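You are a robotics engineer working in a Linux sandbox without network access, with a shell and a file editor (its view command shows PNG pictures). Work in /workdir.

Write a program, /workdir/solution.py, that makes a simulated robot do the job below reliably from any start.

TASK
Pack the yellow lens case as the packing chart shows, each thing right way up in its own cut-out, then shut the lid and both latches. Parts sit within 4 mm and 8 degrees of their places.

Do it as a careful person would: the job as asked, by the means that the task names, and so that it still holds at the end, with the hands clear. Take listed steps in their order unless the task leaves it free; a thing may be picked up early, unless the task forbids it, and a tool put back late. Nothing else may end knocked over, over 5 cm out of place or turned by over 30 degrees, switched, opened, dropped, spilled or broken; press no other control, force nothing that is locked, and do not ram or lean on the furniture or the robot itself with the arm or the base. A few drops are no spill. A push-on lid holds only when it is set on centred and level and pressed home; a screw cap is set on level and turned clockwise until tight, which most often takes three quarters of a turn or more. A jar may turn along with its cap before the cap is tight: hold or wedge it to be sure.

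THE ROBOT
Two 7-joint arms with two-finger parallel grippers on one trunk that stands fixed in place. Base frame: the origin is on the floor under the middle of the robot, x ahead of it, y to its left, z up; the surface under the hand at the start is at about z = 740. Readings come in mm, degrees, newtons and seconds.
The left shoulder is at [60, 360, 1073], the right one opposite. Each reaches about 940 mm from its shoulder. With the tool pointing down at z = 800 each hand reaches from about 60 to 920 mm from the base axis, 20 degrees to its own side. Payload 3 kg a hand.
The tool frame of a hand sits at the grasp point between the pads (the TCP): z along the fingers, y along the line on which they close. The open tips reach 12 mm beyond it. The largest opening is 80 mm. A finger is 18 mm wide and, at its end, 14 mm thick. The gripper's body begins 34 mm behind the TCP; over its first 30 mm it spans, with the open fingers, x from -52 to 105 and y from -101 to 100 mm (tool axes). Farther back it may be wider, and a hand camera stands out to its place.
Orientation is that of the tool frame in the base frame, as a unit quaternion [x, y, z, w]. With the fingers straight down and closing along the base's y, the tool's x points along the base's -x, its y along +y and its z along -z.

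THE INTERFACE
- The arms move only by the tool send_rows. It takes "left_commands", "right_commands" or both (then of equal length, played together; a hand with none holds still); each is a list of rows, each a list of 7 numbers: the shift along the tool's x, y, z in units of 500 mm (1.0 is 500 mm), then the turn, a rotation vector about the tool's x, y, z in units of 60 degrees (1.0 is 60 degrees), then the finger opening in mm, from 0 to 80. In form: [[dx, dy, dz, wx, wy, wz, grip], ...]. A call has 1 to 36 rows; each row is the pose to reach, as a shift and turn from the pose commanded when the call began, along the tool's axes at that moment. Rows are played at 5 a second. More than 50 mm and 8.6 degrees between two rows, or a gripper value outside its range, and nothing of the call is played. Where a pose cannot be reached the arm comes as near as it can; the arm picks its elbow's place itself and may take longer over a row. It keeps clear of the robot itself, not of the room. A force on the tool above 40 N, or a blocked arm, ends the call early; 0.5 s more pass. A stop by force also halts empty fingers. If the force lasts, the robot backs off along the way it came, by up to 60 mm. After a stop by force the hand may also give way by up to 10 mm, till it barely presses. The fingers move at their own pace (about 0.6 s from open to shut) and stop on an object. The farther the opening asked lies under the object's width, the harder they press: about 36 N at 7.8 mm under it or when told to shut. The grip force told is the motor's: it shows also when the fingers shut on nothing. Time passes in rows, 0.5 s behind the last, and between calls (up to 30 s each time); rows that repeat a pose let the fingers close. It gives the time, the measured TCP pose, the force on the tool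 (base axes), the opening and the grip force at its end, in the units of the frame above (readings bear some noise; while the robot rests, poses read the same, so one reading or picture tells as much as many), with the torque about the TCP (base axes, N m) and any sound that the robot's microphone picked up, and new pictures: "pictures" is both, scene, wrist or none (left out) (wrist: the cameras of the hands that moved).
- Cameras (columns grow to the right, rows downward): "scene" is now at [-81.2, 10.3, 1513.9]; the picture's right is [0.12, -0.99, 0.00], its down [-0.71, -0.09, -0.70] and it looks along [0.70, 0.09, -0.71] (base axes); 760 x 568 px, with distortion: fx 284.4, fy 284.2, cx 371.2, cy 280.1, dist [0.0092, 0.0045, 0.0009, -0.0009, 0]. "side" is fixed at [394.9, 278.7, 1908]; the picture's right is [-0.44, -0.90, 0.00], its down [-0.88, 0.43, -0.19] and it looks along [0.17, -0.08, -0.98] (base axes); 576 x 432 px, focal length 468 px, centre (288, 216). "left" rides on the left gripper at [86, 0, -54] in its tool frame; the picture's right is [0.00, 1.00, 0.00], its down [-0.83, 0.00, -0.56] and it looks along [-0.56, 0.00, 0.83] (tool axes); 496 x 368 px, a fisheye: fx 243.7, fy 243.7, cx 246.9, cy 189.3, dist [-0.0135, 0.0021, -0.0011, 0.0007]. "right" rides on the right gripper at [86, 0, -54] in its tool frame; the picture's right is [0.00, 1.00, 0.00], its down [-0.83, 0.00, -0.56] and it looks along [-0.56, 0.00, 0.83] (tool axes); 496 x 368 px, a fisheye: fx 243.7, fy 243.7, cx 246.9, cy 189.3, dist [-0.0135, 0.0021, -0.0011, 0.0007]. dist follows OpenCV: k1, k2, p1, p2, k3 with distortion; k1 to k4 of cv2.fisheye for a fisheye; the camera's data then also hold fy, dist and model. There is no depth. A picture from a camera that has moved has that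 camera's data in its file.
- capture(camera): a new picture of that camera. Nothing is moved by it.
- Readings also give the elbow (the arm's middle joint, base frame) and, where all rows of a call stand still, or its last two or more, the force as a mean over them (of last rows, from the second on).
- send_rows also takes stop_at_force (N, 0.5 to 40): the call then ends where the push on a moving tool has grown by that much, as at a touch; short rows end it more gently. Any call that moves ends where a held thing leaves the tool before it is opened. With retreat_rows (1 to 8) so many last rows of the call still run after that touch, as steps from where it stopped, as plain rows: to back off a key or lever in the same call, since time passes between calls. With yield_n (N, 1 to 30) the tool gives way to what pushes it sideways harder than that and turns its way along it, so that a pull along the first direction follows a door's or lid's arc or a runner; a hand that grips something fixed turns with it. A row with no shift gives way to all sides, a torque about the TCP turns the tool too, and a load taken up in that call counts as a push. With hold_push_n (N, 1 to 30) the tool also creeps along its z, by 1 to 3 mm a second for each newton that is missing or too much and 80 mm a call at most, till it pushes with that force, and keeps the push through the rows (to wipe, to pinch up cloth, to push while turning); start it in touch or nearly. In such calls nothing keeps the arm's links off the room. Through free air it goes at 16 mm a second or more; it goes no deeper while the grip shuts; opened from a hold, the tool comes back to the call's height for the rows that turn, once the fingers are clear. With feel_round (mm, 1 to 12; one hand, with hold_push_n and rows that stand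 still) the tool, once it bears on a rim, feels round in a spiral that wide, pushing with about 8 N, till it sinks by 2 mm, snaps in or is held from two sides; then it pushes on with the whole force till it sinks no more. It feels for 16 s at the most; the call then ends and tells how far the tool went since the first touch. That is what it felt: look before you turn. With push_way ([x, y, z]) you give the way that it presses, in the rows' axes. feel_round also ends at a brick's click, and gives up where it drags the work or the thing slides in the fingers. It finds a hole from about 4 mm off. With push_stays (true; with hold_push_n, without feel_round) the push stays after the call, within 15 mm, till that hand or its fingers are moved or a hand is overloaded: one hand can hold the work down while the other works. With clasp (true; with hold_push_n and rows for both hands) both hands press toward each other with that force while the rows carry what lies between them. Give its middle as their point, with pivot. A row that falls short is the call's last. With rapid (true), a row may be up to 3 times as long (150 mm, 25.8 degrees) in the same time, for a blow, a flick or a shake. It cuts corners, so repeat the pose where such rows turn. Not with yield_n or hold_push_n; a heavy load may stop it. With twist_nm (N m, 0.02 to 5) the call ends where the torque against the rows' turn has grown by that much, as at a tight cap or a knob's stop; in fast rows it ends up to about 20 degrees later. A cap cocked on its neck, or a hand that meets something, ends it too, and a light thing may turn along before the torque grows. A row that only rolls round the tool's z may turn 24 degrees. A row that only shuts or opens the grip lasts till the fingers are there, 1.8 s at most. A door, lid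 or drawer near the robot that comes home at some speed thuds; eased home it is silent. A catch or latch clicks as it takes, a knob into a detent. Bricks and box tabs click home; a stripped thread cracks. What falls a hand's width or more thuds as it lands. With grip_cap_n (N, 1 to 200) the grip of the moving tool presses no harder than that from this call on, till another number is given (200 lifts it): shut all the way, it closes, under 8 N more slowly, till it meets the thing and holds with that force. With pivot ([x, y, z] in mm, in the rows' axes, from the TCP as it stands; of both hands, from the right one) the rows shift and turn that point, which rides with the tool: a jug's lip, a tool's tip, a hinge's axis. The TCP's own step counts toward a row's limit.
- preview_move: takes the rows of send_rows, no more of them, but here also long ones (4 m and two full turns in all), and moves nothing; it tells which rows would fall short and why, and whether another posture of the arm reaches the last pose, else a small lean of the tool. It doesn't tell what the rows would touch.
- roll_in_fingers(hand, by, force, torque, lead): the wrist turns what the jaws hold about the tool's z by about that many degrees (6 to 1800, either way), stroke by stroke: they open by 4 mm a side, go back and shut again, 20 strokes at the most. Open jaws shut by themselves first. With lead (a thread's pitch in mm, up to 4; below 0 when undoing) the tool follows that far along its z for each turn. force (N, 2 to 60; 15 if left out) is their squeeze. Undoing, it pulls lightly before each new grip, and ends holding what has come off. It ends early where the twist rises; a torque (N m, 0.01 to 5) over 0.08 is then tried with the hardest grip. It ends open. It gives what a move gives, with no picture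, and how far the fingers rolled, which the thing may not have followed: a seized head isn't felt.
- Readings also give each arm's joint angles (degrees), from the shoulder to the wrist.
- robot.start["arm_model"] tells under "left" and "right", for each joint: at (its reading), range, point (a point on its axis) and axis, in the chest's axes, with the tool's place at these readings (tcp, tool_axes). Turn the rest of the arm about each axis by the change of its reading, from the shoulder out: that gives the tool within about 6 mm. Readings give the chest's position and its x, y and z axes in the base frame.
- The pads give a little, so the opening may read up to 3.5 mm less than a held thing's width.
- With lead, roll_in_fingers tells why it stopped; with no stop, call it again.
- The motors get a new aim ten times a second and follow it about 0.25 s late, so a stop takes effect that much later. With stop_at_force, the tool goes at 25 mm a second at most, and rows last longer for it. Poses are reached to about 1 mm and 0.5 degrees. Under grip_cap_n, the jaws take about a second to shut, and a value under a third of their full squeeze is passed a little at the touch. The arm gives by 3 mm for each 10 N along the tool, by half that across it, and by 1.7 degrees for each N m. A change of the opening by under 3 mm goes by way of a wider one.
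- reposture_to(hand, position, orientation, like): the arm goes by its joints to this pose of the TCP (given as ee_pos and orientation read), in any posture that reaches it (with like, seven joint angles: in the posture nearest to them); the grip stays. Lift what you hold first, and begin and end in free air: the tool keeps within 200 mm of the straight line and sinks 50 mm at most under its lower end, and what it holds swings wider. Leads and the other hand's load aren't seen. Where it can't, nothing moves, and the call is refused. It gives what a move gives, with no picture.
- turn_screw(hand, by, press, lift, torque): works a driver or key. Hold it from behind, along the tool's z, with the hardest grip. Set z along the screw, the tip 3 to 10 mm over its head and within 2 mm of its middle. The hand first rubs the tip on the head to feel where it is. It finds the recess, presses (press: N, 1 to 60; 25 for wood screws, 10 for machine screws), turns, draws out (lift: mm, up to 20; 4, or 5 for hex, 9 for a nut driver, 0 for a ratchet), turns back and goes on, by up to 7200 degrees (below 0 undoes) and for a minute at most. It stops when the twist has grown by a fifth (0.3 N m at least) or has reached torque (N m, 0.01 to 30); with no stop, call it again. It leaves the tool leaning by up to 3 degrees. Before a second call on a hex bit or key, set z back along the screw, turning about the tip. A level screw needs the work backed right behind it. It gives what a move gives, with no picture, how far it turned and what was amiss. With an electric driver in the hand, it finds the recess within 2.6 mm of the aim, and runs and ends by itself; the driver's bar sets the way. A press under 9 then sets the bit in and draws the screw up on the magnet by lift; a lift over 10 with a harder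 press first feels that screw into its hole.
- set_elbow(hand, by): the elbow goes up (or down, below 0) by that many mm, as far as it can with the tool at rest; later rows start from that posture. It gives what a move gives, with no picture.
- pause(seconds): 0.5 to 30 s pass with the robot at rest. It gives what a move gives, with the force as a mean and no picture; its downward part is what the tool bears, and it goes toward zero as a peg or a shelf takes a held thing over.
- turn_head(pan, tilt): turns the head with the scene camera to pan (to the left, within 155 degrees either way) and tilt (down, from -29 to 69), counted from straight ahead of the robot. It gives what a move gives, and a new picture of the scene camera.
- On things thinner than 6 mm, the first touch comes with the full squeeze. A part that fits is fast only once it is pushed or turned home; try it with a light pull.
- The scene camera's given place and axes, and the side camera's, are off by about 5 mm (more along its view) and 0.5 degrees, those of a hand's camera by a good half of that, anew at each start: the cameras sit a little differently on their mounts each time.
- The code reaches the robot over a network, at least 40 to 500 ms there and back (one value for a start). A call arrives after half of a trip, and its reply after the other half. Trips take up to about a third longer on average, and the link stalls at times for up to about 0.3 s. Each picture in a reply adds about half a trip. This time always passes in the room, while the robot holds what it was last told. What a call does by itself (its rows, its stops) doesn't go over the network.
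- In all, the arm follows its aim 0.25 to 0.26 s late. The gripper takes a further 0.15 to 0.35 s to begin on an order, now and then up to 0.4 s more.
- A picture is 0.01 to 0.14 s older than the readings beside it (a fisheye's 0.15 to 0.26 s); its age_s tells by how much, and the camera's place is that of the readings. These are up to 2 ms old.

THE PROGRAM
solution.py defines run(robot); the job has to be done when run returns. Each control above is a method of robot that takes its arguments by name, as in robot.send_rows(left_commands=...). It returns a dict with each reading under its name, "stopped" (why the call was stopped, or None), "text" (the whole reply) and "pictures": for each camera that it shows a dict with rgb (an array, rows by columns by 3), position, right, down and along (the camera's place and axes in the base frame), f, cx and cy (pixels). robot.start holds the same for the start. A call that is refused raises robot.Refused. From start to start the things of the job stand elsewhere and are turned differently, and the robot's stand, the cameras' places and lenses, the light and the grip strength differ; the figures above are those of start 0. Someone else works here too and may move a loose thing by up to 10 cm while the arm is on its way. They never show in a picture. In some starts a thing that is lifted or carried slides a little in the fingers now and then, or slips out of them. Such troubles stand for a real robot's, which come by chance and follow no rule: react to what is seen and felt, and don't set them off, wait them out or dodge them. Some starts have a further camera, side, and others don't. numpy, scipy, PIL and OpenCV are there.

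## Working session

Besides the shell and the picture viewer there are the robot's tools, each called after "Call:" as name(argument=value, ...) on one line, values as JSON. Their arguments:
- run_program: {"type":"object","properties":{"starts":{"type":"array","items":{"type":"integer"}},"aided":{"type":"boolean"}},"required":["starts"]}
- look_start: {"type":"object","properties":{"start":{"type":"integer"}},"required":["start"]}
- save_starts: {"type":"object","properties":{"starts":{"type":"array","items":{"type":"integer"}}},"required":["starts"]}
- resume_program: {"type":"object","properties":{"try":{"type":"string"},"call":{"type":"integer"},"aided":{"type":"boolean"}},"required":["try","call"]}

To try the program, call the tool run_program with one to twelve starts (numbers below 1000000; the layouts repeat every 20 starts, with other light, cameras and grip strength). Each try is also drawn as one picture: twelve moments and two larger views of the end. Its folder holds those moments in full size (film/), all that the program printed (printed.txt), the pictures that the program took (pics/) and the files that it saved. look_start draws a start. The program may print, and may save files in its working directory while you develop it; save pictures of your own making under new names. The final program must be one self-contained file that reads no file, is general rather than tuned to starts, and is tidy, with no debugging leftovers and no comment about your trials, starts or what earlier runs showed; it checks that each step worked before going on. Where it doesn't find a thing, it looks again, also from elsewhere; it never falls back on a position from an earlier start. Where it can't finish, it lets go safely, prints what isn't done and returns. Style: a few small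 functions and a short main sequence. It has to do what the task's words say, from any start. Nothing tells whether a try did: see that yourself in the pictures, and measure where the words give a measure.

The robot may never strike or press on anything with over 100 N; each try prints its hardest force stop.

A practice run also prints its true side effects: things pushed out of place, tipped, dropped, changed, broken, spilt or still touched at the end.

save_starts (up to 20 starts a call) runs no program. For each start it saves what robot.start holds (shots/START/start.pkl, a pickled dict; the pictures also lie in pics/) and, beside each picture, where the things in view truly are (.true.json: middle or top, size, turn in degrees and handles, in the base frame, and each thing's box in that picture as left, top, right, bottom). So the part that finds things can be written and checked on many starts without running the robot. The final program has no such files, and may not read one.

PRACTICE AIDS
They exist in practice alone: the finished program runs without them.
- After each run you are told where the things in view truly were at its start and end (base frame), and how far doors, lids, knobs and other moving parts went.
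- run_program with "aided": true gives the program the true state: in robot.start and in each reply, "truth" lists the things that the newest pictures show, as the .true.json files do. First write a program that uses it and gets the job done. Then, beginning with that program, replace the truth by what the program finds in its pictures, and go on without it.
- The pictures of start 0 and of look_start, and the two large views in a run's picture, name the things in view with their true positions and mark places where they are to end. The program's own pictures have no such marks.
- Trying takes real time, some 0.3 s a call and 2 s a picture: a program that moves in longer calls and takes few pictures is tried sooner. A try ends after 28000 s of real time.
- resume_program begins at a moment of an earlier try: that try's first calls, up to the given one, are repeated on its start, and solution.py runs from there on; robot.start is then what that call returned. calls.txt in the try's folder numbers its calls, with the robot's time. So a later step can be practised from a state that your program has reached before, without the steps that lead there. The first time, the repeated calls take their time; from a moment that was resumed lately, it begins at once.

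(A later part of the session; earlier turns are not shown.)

Call:
run_program(starts=[210,211,212,213,214,215,216,217,218,219])

```text
start 210: the program ran to its end; ended at 1059 s after 581 calls; force stops 0; side effects: none; picture: runs/035_start210/film.png
truly, at the start (base frame, mm): wide lens middle [862.0, -145.0, 770.0], turned -1.0 degrees; portrait lens middle [762.0, 397.0, 778.0], turned 106.0 degrees; fisheye lens middle [628.0, 373.0, 765.0], turned -41.0 degrees; air blower middle [641.0, -283.0, 783.0], turned 151.0 degrees; flash unit middle [838.0, -302.0, 777.0], turned 39.0 degrees; orange battery middle [621.0, -170.0, 767.0], turned -77.0 degrees; orange battery middle [609.0, 519.0, 767.0], turned -34.0 degrees; filter wallet middle [776.0, 295.0, 769.0], turned -21.0 degrees; card holder middle [511.0, -63.0, 763.0], turned -87.0 degrees; lens brush middle [763.0, 566.0, 751.0], turned -171.0 degrees; left lens case latch middle [531.0, 183.0, 776.0], turned to 70.0 degrees (shut 0.0, open 70.0); yellow lens case middle [657.0, 98.0, 772.0], turned -90.0 degrees; lens case lid middle [813.0, 98.0, 898.0], turned to 100.0 degrees (shut 0.0, open 100.0); right lens case latch middle [531.0, 13.0, 776.0], turned to 70.0 degrees (shut 0.0, open 70.0)
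truly, at the end (base frame, mm): wide lens middle [706.0, 191.0, 800.0], turned -11.0 degrees; portrait lens middle [708.0, 115.0, 794.0], turned 121.0 degrees; fisheye lens middle [707.0, 49.0, 801.0], turned -29.0 degrees; air blower middle [707.0, -7.0, 793.0], turned 155.0 degrees; flash unit middle [620.0, 189.0, 795.0], turned 90.0 degrees; orange battery middle [640.0, 131.0, 799.0], turned -90.0 degrees; orange battery middle [641.0, 89.0, 799.0], turned -90.0 degrees; filter wallet middle [648.0, 17.0, 797.0], turned 90.0 degrees; card holder middle [600.0, 11.0, 801.0], turned -90.0 degrees; lens brush middle [591.0, 103.0, 801.0], turned 90.0 degrees
truly, parts that move: left lens case latch turns from 0 (shut) to 70 (open) degrees: 70 at the start, 0 to 70 on the way, 0 at the end; lens case lid turns from 0 (shut) to 100 (open) degrees: 100 at the start, -0 to 100 on the way, -0 at the end; right lens case latch turns from 0 (shut) to 70 (open) degrees: 70 at the start, 0.1 to 70 on the way, 0.1 at the end
Setback: the left arm stopped: stopped in row 7 (left hand): the held thing left the tool; the commanded pose is now the measured one.
Setback: the filter wallet sat askew in the fingers.
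Setback: the left arm stopped: stopped in row 7 (left hand): the held thing left the tool; the commanded pose is now the measured one.
Setback: the right arm stopped: stopped in row 7 (right hand): the held thing left the tool; the commanded pose is now the measured one.
Setback: the right arm stopped: stopped (right hand): the held thing left the tool; the commanded pose is now the measured one.
The case is packed, and its lid and both latches are shut.

start 211: the program ran to its end; ended at 598 s after 340 calls; force stops 0; side effects: none; picture: runs/035_start211/film.png
truly, at the start (base frame, mm): wide lens middle [539.0, -355.0, 770.0], turned -82.0 degrees; portrait lens middle [655.0, 237.0, 778.0], turned -26.0 degrees; fisheye lens middle [578.0, 238.0, 765.0], turned -162.0 degrees; air blower middle [643.0, -350.0, 783.0], turned 178.0 degrees; flash unit middle [434.0, -426.0, 777.0], turned 7.0 degrees; orange battery middle [528.0, -264.0, 767.0], turned 95.0 degrees; orange battery middle [772.0, 415.0, 767.0], turned 97.0 degrees; filter wallet middle [594.0, 398.0, 769.0], turned -53.0 degrees; card holder middle [436.0, -275.0, 763.0], turned 40.0 degrees; lens brush middle [474.0, 195.0, 751.0], turned -135.0 degrees; right lens case latch middle [431.0, -137.0, 776.0], turned to 70.0 degrees (shut 0.0, open 70.0); lens case lid middle [713.0, -52.0, 898.0], turned to 100.0 degrees (shut 0.0, open 100.0); yellow lens case middle [557.0, -52.0, 772.0], turned -90.0 degrees; left lens case latch middle [431.0, 33.0, 776.0], turned to 70.0 degrees (shut 0.0, open 70.0)
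truly, at the end (base frame, mm): wide lens middle [605.0, 41.0, 800.0], turned -90.0 degrees; portrait lens middle [606.0, -34.0, 794.0], turned 6.0 degrees; fisheye lens middle [606.0, -101.0, 801.0], turned -139.0 degrees; air blower middle [606.0, -158.0, 793.0], turned -175.0 degrees; flash unit middle [520.0, 39.0, 795.0], turned 90.0 degrees; orange battery middle [540.0, -19.0, 799.0], turned 90.0 degrees; orange battery middle [539.0, -61.0, 799.0], turned 90.0 degrees; filter wallet middle [545.0, -133.0, 797.0], turned -90.0 degrees; card holder middle [498.0, -139.0, 801.0], turned 90.0 degrees; lens brush middle [490.0, -47.0, 801.0], turned 90.0 degrees; right lens case latch middle [453.0, -137.0, 800.0], turned to 0.0 degrees (shut 0.0, open 70.0); left lens case latch middle [453.0, 33.0, 800.0], turned to 0.0 degrees (shut 0.0, open 70.0)
truly, parts that move: right lens case latch turns from 0 (shut) to 70 (open) degrees: 70 at the start, 0 to 70 on the way, 0 at the end; lens case lid turns from 0 (shut) to 100 (open) degrees: 100 at the start, -0 to 100 on the way, -0 at the end; left lens case latch turns from 0 (shut) to 70 (open) degrees: 70 at the start, 0 to 70 on the way, 0 at the end
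The case is packed, and its lid and both latches are shut.

start 212: the program ran to its end; ended at 557 s after 317 calls; force stops 0; side effects: none; picture: runs/035_start212/film.png
truly, at the start (base frame, mm): wide lens middle [552.0, -169.0, 770.0], turned 163.0 degrees; portrait lens middle [583.0, 376.0, 778.0], turned -148.0 degrees; fisheye lens middle [364.0, 298.0, 765.0], turned 91.0 degrees; air blower middle [491.0, -301.0, 783.0], turned 164.0 degrees; flash unit middle [300.0, 76.0, 777.0], turned 55.0 degrees; orange battery middle [305.0, -26.0, 767.0], turned -17.0 degrees; orange battery middle [603.0, 506.0, 767.0], turned -69.0 degrees; filter wallet middle [332.0, 358.0, 769.0], turned -155.0 degrees; card holder middle [467.0, -99.0, 763.0], turned 0.0 degrees; lens brush middle [410.0, 465.0, 751.0], turned -149.0 degrees; lens case lid middle [613.0, 98.0, 898.0], turned to 100.0 degrees (shut 0.0, open 100.0); right lens case latch middle [331.0, 13.0, 776.0], turned to 70.0 degrees (shut 0.0, open 70.0); left lens case latch middle [331.0, 183.0, 776.0], turned to 70.0 degrees (shut 0.0, open 70.0); yellow lens case middle [457.0, 98.0, 772.0], turned -90.0 degrees; packing chart middle [755.0, 390.0, 873.0], turned -89.0 degrees
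truly, at the end (base frame, mm): wide lens middle [506.0, 191.0, 800.0], turned 138.0 degrees; portrait lens middle [507.0, 115.0, 794.0], turned -131.0 degrees; fisheye lens middle [508.0, 48.0, 801.0], turned 122.0 degrees; air blower middle [509.0, -8.0, 793.0], turned 162.0 degrees; flash unit middle [421.0, 188.0, 795.0], turned 90.0 degrees; orange battery middle [442.0, 88.0, 799.0], turned -90.0 degrees; orange battery middle [441.0, 130.0, 799.0], turned -90.0 degrees; filter wallet middle [449.0, 16.0, 797.0], turned 90.0 degrees; card holder middle [400.0, 10.0, 801.0], turned 90.0 degrees; lens brush middle [391.0, 102.0, 801.0], turned 91.0 degrees; packing chart middle [755.0, 390.0, 873.0], turned -89.0 degrees; right lens case latch middle [355.0, 12.0, 800.0], turned to 0.1 degrees (shut 0.0, open 70.0); left lens case latch middle [355.0, 182.0, 800.0], turned to 0.0 degrees (shut 0.0, open 70.0)
truly, parts that move: lens case lid turns from 0 (shut) to 100 (open) degrees: 100 at the start, -0 to 100 on the way, -0 at the end; right lens case latch turns from 0 (shut) to 70 (open) degrees: 70 at the start, 0.1 to 70 on the way, 0.1 at the end; left lens case latch turns from 0 (shut) to 70 (open) degrees: 70 at the start, 0 to 70 on the way, 0 at the end
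The case is packed, and its lid and both latches are shut.

start 213: the program ran to its end; ended at 927 s after 478 calls; force stops 0; side effects: none; picture: runs/035_start213/film.png
truly, at the start (base frame, mm): wide lens middle [775.0, -66.0, 770.0], turned -152.0 degrees; portrait lens middle [661.0, 425.0, 778.0], turned -4.0 degrees; fisheye lens middle [493.0, 261.0, 765.0], turned -38.0 degrees; air blower middle [490.0, -313.0, 783.0], turned -84.0 degrees; flash unit middle [598.0, -254.0, 777.0], turned -9.0 degrees; orange battery middle [578.0, -359.0, 767.0], turned -97.0 degrees; orange battery middle [534.0, 333.0, 767.0], turned -44.0 degrees; filter wallet middle [609.0, 350.0, 769.0], turned -30.0 degrees; card holder middle [741.0, -185.0, 763.0], turned 143.0 degrees; lens brush middle [426.0, 268.0, 751.0], turned 105.0 degrees; left lens case latch middle [481.0, 133.0, 776.0], turned to 70.0 degrees (shut 0.0, open 70.0); right lens case latch middle [481.0, -37.0, 776.0], turned to 70.0 degrees (shut 0.0, open 70.0); lens case lid middle [763.0, 48.0, 898.0], turned to 100.0 degrees (shut 0.0, open 100.0); yellow lens case middle [607.0, 48.0, 772.0], turned -90.0 degrees; packing chart middle [836.0, 321.0, 873.0], turned -91.0 degrees
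truly, at the end (base frame, mm): wide lens middle [656.0, 141.0, 800.0], turned -96.0 degrees; portrait lens middle [658.0, 65.0, 794.0], turned 13.0 degrees; fisheye lens middle [656.0, 0.0, 801.0], turned -17.0 degrees; flash unit middle [570.0, 141.0, 795.0], turned 90.0 degrees; orange battery middle [592.0, 40.0, 799.0], turned -90.0 degrees; orange battery middle [591.0, 82.0, 799.0], turned -90.0 degrees; filter wallet middle [596.0, -32.0, 797.0], turned -90.0 degrees; card holder middle [549.0, -37.0, 801.0], turned -90.0 degrees; lens brush middle [542.0, 55.0, 801.0], turned 90.0 degrees; left lens case latch middle [505.0, 134.0, 800.0], turned to 0.0 degrees (shut 0.0, open 70.0); right lens case latch middle [504.0, -36.0, 800.0], turned to 0.1 degrees (shut 0.0, open 70.0)
truly, parts that move: left lens case latch turns from 0 (shut) to 70 (open) degrees: 70 at the start, 0 to 70 on the way, 0 at the end; right lens case latch turns from 0 (shut) to 70 (open) degrees: 70 at the start, 0.1 to 70 on the way, 0.1 at the end; lens case lid turns from 0 (shut) to 100 (open) degrees: 100 at the start, -0 to 100 on the way, -0 at the end
Setback: the left arm stopped: stopped in row 7 (left hand): the held thing left the tool; the commanded pose is now the measured one.
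Setback: the left arm stopped: stopped in row 7 (left hand): the held thing left the tool; the commanded pose is now the measured one.
The case is packed, and its lid and both latches are shut.

start 214: the program ran to its end; ended at 734 s after 367 calls; force stops 0; side effects: none; picture: runs/035_start214/film.png
truly, at the start (base frame, mm): wide lens middle [614.0, -135.0, 770.0], turned -143.0 degrees; portrait lens middle [495.0, 363.0, 778.0], turned 2.0 degrees; fisheye lens middle [346.0, 315.0, 765.0], turned 94.0 degrees; air blower middle [429.0, -268.0, 783.0], turned -28.0 degrees; flash unit middle [519.0, -271.0, 777.0], turned 66.0 degrees; orange battery middle [455.0, -178.0, 767.0], turned 63.0 degrees; orange battery middle [556.0, 414.0, 767.0], turned 171.0 degrees; filter wallet middle [381.0, 457.0, 769.0], turned 171.0 degrees; card holder middle [379.0, -180.0, 763.0], turned 58.0 degrees; lens brush middle [301.0, 480.0, 751.0], turned 72.0 degrees; lens case lid middle [613.0, 48.0, 898.0], turned to 100.0 degrees (shut 0.0, open 100.0); yellow lens case middle [457.0, 48.0, 772.0], turned -90.0 degrees; packing chart middle [730.0, 390.0, 873.0], turned -85.0 degrees; left lens case latch middle [331.0, 133.0, 776.0], turned to 70.0 degrees (shut 0.0, open 70.0); right lens case latch middle [331.0, -37.0, 776.0], turned to 70.0 degrees (shut 0.0, open 70.0)
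truly, at the end (base frame, mm): wide lens middle [506.0, 142.0, 800.0], turned 33.0 degrees; portrait lens middle [506.0, 67.0, 794.0], turned 16.0 degrees; fisheye lens middle [506.0, 0.0, 801.0], turned 112.0 degrees; air blower middle [506.0, -57.0, 793.0], turned -22.0 degrees; flash unit middle [420.0, 141.0, 795.0], turned 90.0 degrees; orange battery middle [440.0, 82.0, 799.0], turned 90.0 degrees; orange battery middle [439.0, 40.0, 799.0], turned -90.0 degrees; filter wallet middle [446.0, -32.0, 797.0], turned 90.0 degrees; card holder middle [398.0, -37.0, 801.0], turned 89.0 degrees; lens brush middle [391.0, 55.0, 801.0], turned -90.0 degrees; packing chart middle [730.0, 390.0, 873.0], turned -85.0 degrees; left lens case latch middle [355.0, 135.0, 800.0], turned to 0.0 degrees (shut 0.0, open 70.0); right lens case latch middle [353.0, -35.0, 800.0], turned to 0.0 degrees (shut 0.0, open 70.0)
truly, parts that move: lens case lid turns from 0 (shut) to 100 (open) degrees: 100 at the start, 0 to 100 on the way, -0 at the end; left lens case latch turns from 0 (shut) to 70 (open) degrees: 70 at the start, 0 to 70 on the way, 0 at the end; right lens case latch turns from 0 (shut) to 70 (open) degrees: 70 at the start, 0 to 70 on the way, 0 at the end
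Setback: the fisheye lens is not where it was.
The case is packed, and its lid and both latches are shut.

start 215: the program ran to its end; ended at 715 s after 403 calls; force stops 0; side effects: none; picture: runs/035_start215/film.png
truly, at the start (base frame, mm): wide lens middle [792.0, -199.0, 770.0], turned 85.0 degrees; portrait lens middle [667.0, 443.0, 778.0], turned -46.0 degrees; fisheye lens middle [501.0, 212.0, 765.0], turned 6.0 degrees; air blower middle [792.0, -375.0, 783.0], turned -94.0 degrees; flash unit middle [539.0, -304.0, 777.0], turned -98.0 degrees; orange battery middle [689.0, -232.0, 767.0], turned -27.0 degrees; orange battery middle [579.0, 140.0, 767.0], turned 52.0 degrees; filter wallet middle [775.0, 384.0, 769.0], turned 63.0 degrees; card holder middle [493.0, -236.0, 763.0], turned -7.0 degrees; lens brush middle [582.0, 289.0, 751.0], turned -27.0 degrees; lens case lid middle [763.0, -52.0, 898.0], turned to 100.0 degrees (shut 0.0, open 100.0); left lens case latch middle [481.0, 33.0, 776.0], turned to 70.0 degrees (shut 0.0, open 70.0); yellow lens case middle [607.0, -52.0, 772.0], turned -90.0 degrees; packing chart middle [945.0, 289.0, 873.0], turned -94.0 degrees; right lens case latch middle [481.0, -137.0, 776.0], turned to 70.0 degrees (shut 0.0, open 70.0)
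truly, at the end (base frame, mm): wide lens middle [658.0, 41.0, 800.0], turned -51.0 degrees; portrait lens middle [657.0, -34.0, 794.0], turned -3.0 degrees; fisheye lens middle [657.0, -101.0, 801.0], turned 29.0 degrees; flash unit middle [571.0, 41.0, 795.0], turned -90.0 degrees; orange battery middle [592.0, -18.0, 799.0], turned -90.0 degrees; orange battery middle [592.0, -59.0, 799.0], turned 89.0 degrees; filter wallet middle [598.0, -131.0, 797.0], turned -91.0 degrees; card holder middle [549.0, -137.0, 801.0], turned 89.0 degrees; left lens case latch middle [506.0, 34.0, 800.0], turned to 0.0 degrees (shut 0.0, open 70.0); right lens case latch middle [504.0, -136.0, 800.0], turned to 0.1 degrees (shut 0.0, open 70.0)
truly, parts that move: lens case lid turns from 0 (shut) to 100 (open) degrees: 100 at the start, -0 to 100 on the way, -0 at the end; left lens case latch turns from 0 (shut) to 70 (open) degrees: 70 at the start, 0 to 70 on the way, 0 at the end; right lens case latch turns from 0 (shut) to 70 (open) degrees: 70 at the start, 0.1 to 70 on the way, 0.1 at the end
Setback: the wide lens is not where it was.
The case is packed, and its lid and both latches are shut.

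start 216: the program ran to its end; ended at 616 s after 332 calls; force stops 0; side effects: none; picture: runs/035_start216/film.png
truly, at the start (base frame, mm): wide lens middle [616.0, -156.0, 770.0], turned -31.0 degrees; portrait lens middle [558.0, 492.0, 778.0], turned -2.0 degrees; fisheye lens middle [612.0, 406.0, 765.0], turned -176.0 degrees; air blower middle [517.0, -272.0, 783.0], turned -92.0 degrees; flash unit middle [357.0, -131.0, 777.0], turned 35.0 degrees; orange battery middle [499.0, -350.0, 767.0], turned -142.0 degrees; orange battery middle [535.0, 296.0, 767.0], turned 20.0 degrees; filter wallet middle [600.0, 326.0, 769.0], turned 112.0 degrees; card holder middle [399.0, -209.0, 763.0], turned -139.0 degrees; lens brush middle [384.0, 318.0, 751.0], turned -103.0 degrees; lens case lid middle [663.0, 48.0, 898.0], turned to 100.0 degrees (shut 0.0, open 100.0); left lens case latch middle [381.0, 133.0, 776.0], turned to 70.0 degrees (shut 0.0, open 70.0); yellow lens case middle [507.0, 48.0, 772.0], turned -90.0 degrees; right lens case latch middle [381.0, -37.0, 776.0], turned to 70.0 degrees (shut 0.0, open 70.0); packing chart middle [846.0, 341.0, 873.0], turned -91.0 degrees
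truly, at the end (base frame, mm): wide lens middle [559.0, 142.0, 800.0], turned -74.0 degrees; portrait lens middle [558.0, 66.0, 794.0], turned 8.0 degrees; fisheye lens middle [558.0, -1.0, 801.0], turned -142.0 degrees; air blower middle [557.0, -57.0, 793.0], turned -93.0 degrees; flash unit middle [473.0, 141.0, 795.0], turned 90.0 degrees; orange battery middle [493.0, 83.0, 799.0], turned -90.0 degrees; orange battery middle [492.0, 41.0, 799.0], turned 89.0 degrees; filter wallet middle [497.0, -32.0, 797.0], turned 89.0 degrees; card holder middle [449.0, -38.0, 801.0], turned -91.0 degrees; left lens case latch middle [407.0, 134.0, 800.0], turned to 0.0 degrees (shut 0.0, open 70.0); right lens case latch middle [405.0, -36.0, 800.0], turned to 0.1 degrees (shut 0.0, open 70.0)
truly, parts that move: lens case lid turns from 0 (shut) to 100 (open) degrees: 100 at the start, -0 to 100 on the way, -0 at the end; left lens case latch turns from 0 (shut) to 70 (open) degrees: 70 at the start, 0 to 70 on the way, 0 at the end; right lens case latch turns from 0 (shut) to 70 (open) degrees: 70 at the start, 0.1 to 70 on the way, 0.1 at the end
The case is packed, and its lid and both latches are shut.

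start 217: the program ran to its end; ended at 1285 s after 690 calls; force stops 0; side effects: none; picture: runs/035_start217/film.png
truly, at the start (base frame, mm): wide lens middle [445.0, -134.0, 770.0], turned 120.0 degrees; portrait lens middle [452.0, 384.0, 778.0], turned -61.0 degrees; fisheye lens middle [425.0, 287.0, 765.0], turned -100.0 degrees; air blower middle [406.0, -267.0, 783.0], turned -85.0 degrees; flash unit middle [347.0, -154.0, 777.0], turned 73.0 degrees; orange battery middle [524.0, -367.0, 767.0], turned 124.0 degrees; orange battery middle [628.0, 300.0, 767.0], turned -27.0 degrees; filter wallet middle [621.0, 219.0, 769.0], turned 88.0 degrees; card holder middle [292.0, -9.0, 763.0], turned -67.0 degrees; lens brush middle [361.0, 527.0, 751.0], turned -164.0 degrees; lens case lid middle [613.0, 98.0, 898.0], turned to 100.0 degrees (shut 0.0, open 100.0); packing chart middle [813.0, 384.0, 873.0], turned -94.0 degrees; yellow lens case middle [457.0, 98.0, 772.0], turned -90.0 degrees; left lens case latch middle [331.0, 183.0, 776.0], turned to 70.0 degrees (shut 0.0, open 70.0); right lens case latch middle [331.0, 13.0, 776.0], turned to 70.0 degrees (shut 0.0, open 70.0)
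truly, at the end (base frame, mm): wide lens middle [507.0, 190.0, 800.0], turned 97.0 degrees; portrait lens middle [506.0, 115.0, 794.0], turned -32.0 degrees; fisheye lens middle [507.0, 48.0, 801.0], turned -95.0 degrees; air blower middle [506.0, -9.0, 793.0], turned 157.0 degrees; flash unit middle [421.0, 189.0, 795.0], turned 90.0 degrees; orange battery middle [442.0, 89.0, 799.0], turned 90.0 degrees; orange battery middle [441.0, 131.0, 799.0], turned -90.0 degrees; card holder middle [399.0, 11.0, 801.0], turned -90.0 degrees; lens brush middle [391.0, 103.0, 801.0], turned 90.0 degrees; left lens case latch middle [355.0, 183.0, 800.0], turned to 0.0 degrees (shut 0.0, open 70.0); right lens case latch middle [354.0, 13.0, 800.0], turned to 0.0 degrees (shut 0.0, open 70.0)
truly, parts that move: lens case lid turns from 0 (shut) to 100 (open) degrees: 100 at the start, -0 to 100 on the way, -0 at the end; left lens case latch turns from 0 (shut) to 70 (open) degrees: 70 at the start, -0 to 70 on the way, 0 at the end; right lens case latch turns from 0 (shut) to 70 (open) degrees: 70 at the start, 0 to 70 on the way, 0 at the end
Setback: the fisheye lens is not where it was.
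Setback: the left arm stopped: stopped in row 7 (left hand): the held thing left the tool; the commanded pose is now the measured one.
Setback: the right arm stopped: stopped (right hand): the held thing left the tool; the commanded pose is now the measured one.
Setback: the right arm stopped: stopped (right hand): the held thing left the tool; the commanded pose is now the measured one.
Setback: the filter wallet did not come down freely.
Setback: the left arm stopped: stopped in row 7 (left hand): the held thing left the tool; the commanded pose is now the measured one.
The case is packed, and its lid and both latches are shut.

start 218: the program ran to its end; ended at 700 s after 378 calls; force stops 0; side effects: none; picture: runs/035_start218/film.png
truly, at the start (base frame, mm): wide lens middle [758.0, -102.0, 770.0], turned 104.0 degrees; portrait lens middle [637.0, 490.0, 778.0], turned 109.0 degrees; fisheye lens middle [489.0, 364.0, 765.0], turned -145.0 degrees; air blower middle [621.0, -330.0, 783.0], turned -54.0 degrees; flash unit middle [678.0, -44.0, 777.0], turned -174.0 degrees; orange battery middle [417.0, -256.0, 767.0], turned 46.0 degrees; orange battery middle [507.0, 552.0, 767.0], turned 49.0 degrees; filter wallet middle [750.0, 314.0, 769.0], turned 141.0 degrees; card holder middle [461.0, -134.0, 763.0], turned 19.0 degrees; lens brush middle [496.0, 502.0, 751.0], turned 7.0 degrees; left lens case latch middle [431.0, 233.0, 776.0], turned to 70.0 degrees (shut 0.0, open 70.0); right lens case latch middle [431.0, 63.0, 776.0], turned to 70.0 degrees (shut 0.0, open 70.0); lens case lid middle [713.0, 148.0, 898.0], turned to 100.0 degrees (shut 0.0, open 100.0); yellow lens case middle [557.0, 148.0, 772.0], turned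 -90.0 degrees
truly, at the end (base frame, mm): wide lens middle [607.0, 241.0, 800.0], turned 108.0 degrees; portrait lens middle [608.0, 165.0, 794.0], turned 116.0 degrees; fisheye lens middle [607.0, 98.0, 801.0], turned -116.0 degrees; air blower middle [608.0, 42.0, 793.0], turned -47.0 degrees; flash unit middle [521.0, 238.0, 795.0], turned -90.0 degrees; orange battery middle [542.0, 181.0, 799.0], turned 90.0 degrees; orange battery middle [541.0, 138.0, 799.0], turned 90.0 degrees; filter wallet middle [548.0, 67.0, 797.0], turned 90.0 degrees; card holder middle [500.0, 60.0, 801.0], turned 90.0 degrees; lens brush middle [492.0, 152.0, 801.0], turned -90.0 degrees; right lens case latch middle [455.0, 62.0, 800.0], turned to 0.0 degrees (shut 0.0, open 70.0); left lens case latch middle [455.0, 232.0, 800.0], turned to 0.0 degrees (shut 0.0, open 70.0)
truly, parts that move: left lens case latch turns from 0 (shut) to 70 (open) degrees: 70 at the start, 0 to 70 on the way, 0 at the end; right lens case latch turns from 0 (shut) to 70 (open) degrees: 70 at the start, 0 to 70 on the way, 0 at the end; lens case lid turns from 0 (shut) to 100 (open) degrees: 100 at the start, 0 to 100 on the way, -0 at the end
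The case is packed, and its lid and both latches are shut.

start 219: the program ran to its end; ended at 855 s after 443 calls; force stops 0; side effects: none; picture: runs/035_start219/film.png
truly, at the start (base frame, mm): wide lens middle [630.0, -196.0, 770.0], turned -140.0 degrees; portrait lens middle [720.0, 540.0, 778.0], turned 18.0 degrees; fisheye lens middle [619.0, 270.0, 765.0], turned 23.0 degrees; air blower middle [686.0, -427.0, 783.0], turned -17.0 degrees; flash unit middle [462.0, 49.0, 777.0], turned 106.0 degrees; orange battery middle [552.0, -193.0, 767.0], turned -9.0 degrees; orange battery middle [435.0, 263.0, 767.0], turned -91.0 degrees; filter wallet middle [541.0, 487.0, 769.0], turned -65.0 degrees; card holder middle [774.0, -96.0, 763.0], turned 52.0 degrees; lens brush middle [772.0, 149.0, 751.0], turned -30.0 degrees; right lens case latch middle [481.0, -37.0, 776.0], turned to 70.0 degrees (shut 0.0, open 70.0); left lens case latch middle [481.0, 133.0, 776.0], turned to 70.0 degrees (shut 0.0, open 70.0); lens case lid middle [763.0, 48.0, 898.0], turned to 100.0 degrees (shut 0.0, open 100.0); yellow lens case middle [607.0, 48.0, 772.0], turned -90.0 degrees
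truly, at the end (base frame, mm): wide lens middle [656.0, 140.0, 800.0], turned -153.0 degrees; portrait lens middle [656.0, 64.0, 794.0], turned 61.0 degrees; fisheye lens middle [657.0, -2.0, 801.0], turned 34.0 degrees; air blower middle [657.0, -57.0, 793.0], turned -5.0 degrees; flash unit middle [569.0, 138.0, 795.0], turned 90.0 degrees; orange battery middle [591.0, 38.0, 799.0], turned -90.0 degrees; orange battery middle [590.0, 80.0, 799.0], turned -89.0 degrees; filter wallet middle [597.0, -34.0, 797.0], turned -90.0 degrees; card holder middle [549.0, -40.0, 801.0], turned 90.0 degrees; lens brush middle [540.0, 51.0, 801.0], turned 90.0 degrees; right lens case latch middle [504.0, -39.0, 800.0], turned to 0.0 degrees (shut 0.0, open 70.0); left lens case latch middle [504.0, 131.0, 800.0], turned to 0.0 degrees (shut 0.0, open 70.0)
truly, parts that move: right lens case latch turns from 0 (shut) to 70 (open) degrees: 70 at the start, -0 to 70 on the way, 0 at the end; left lens case latch turns from 0 (shut) to 70 (open) degrees: 70 at the start, 0 to 70 on the way, 0 at the end; lens case lid turns from 0 (shut) to 100 (open) degrees: 100 at the start, -0 to 100 on the way, -0 at the end
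The case is packed, and its lid and both latches are shut.
```

```bash
cd /workdir; cat > /tmp/mont.py <<'E'
import glob,sys,cv2,numpy as np
rows=[]
for r in sys.argv[2:]:
    p=sorted(glob.glob(f'/workdir/runs/{r}/pics/*.png'),key=lambda f:int(f.split('/')[-1].split('_')[0]))
    ims=[cv2.imread(p[k]) for k in (-6,-5,-4)]
    im=np.hstack(ims); cv2.putText(im,r,(5,20),0,0.7,(0,0,255),2); rows.append(im)
cv2.imwrite(sys.argv[1],np.vstack(rows))
E
python3 /tmp/mont.py /tmp/m035.png 035_start213 035_start215 035_start216 035_start217
```

```text
(no output)
```

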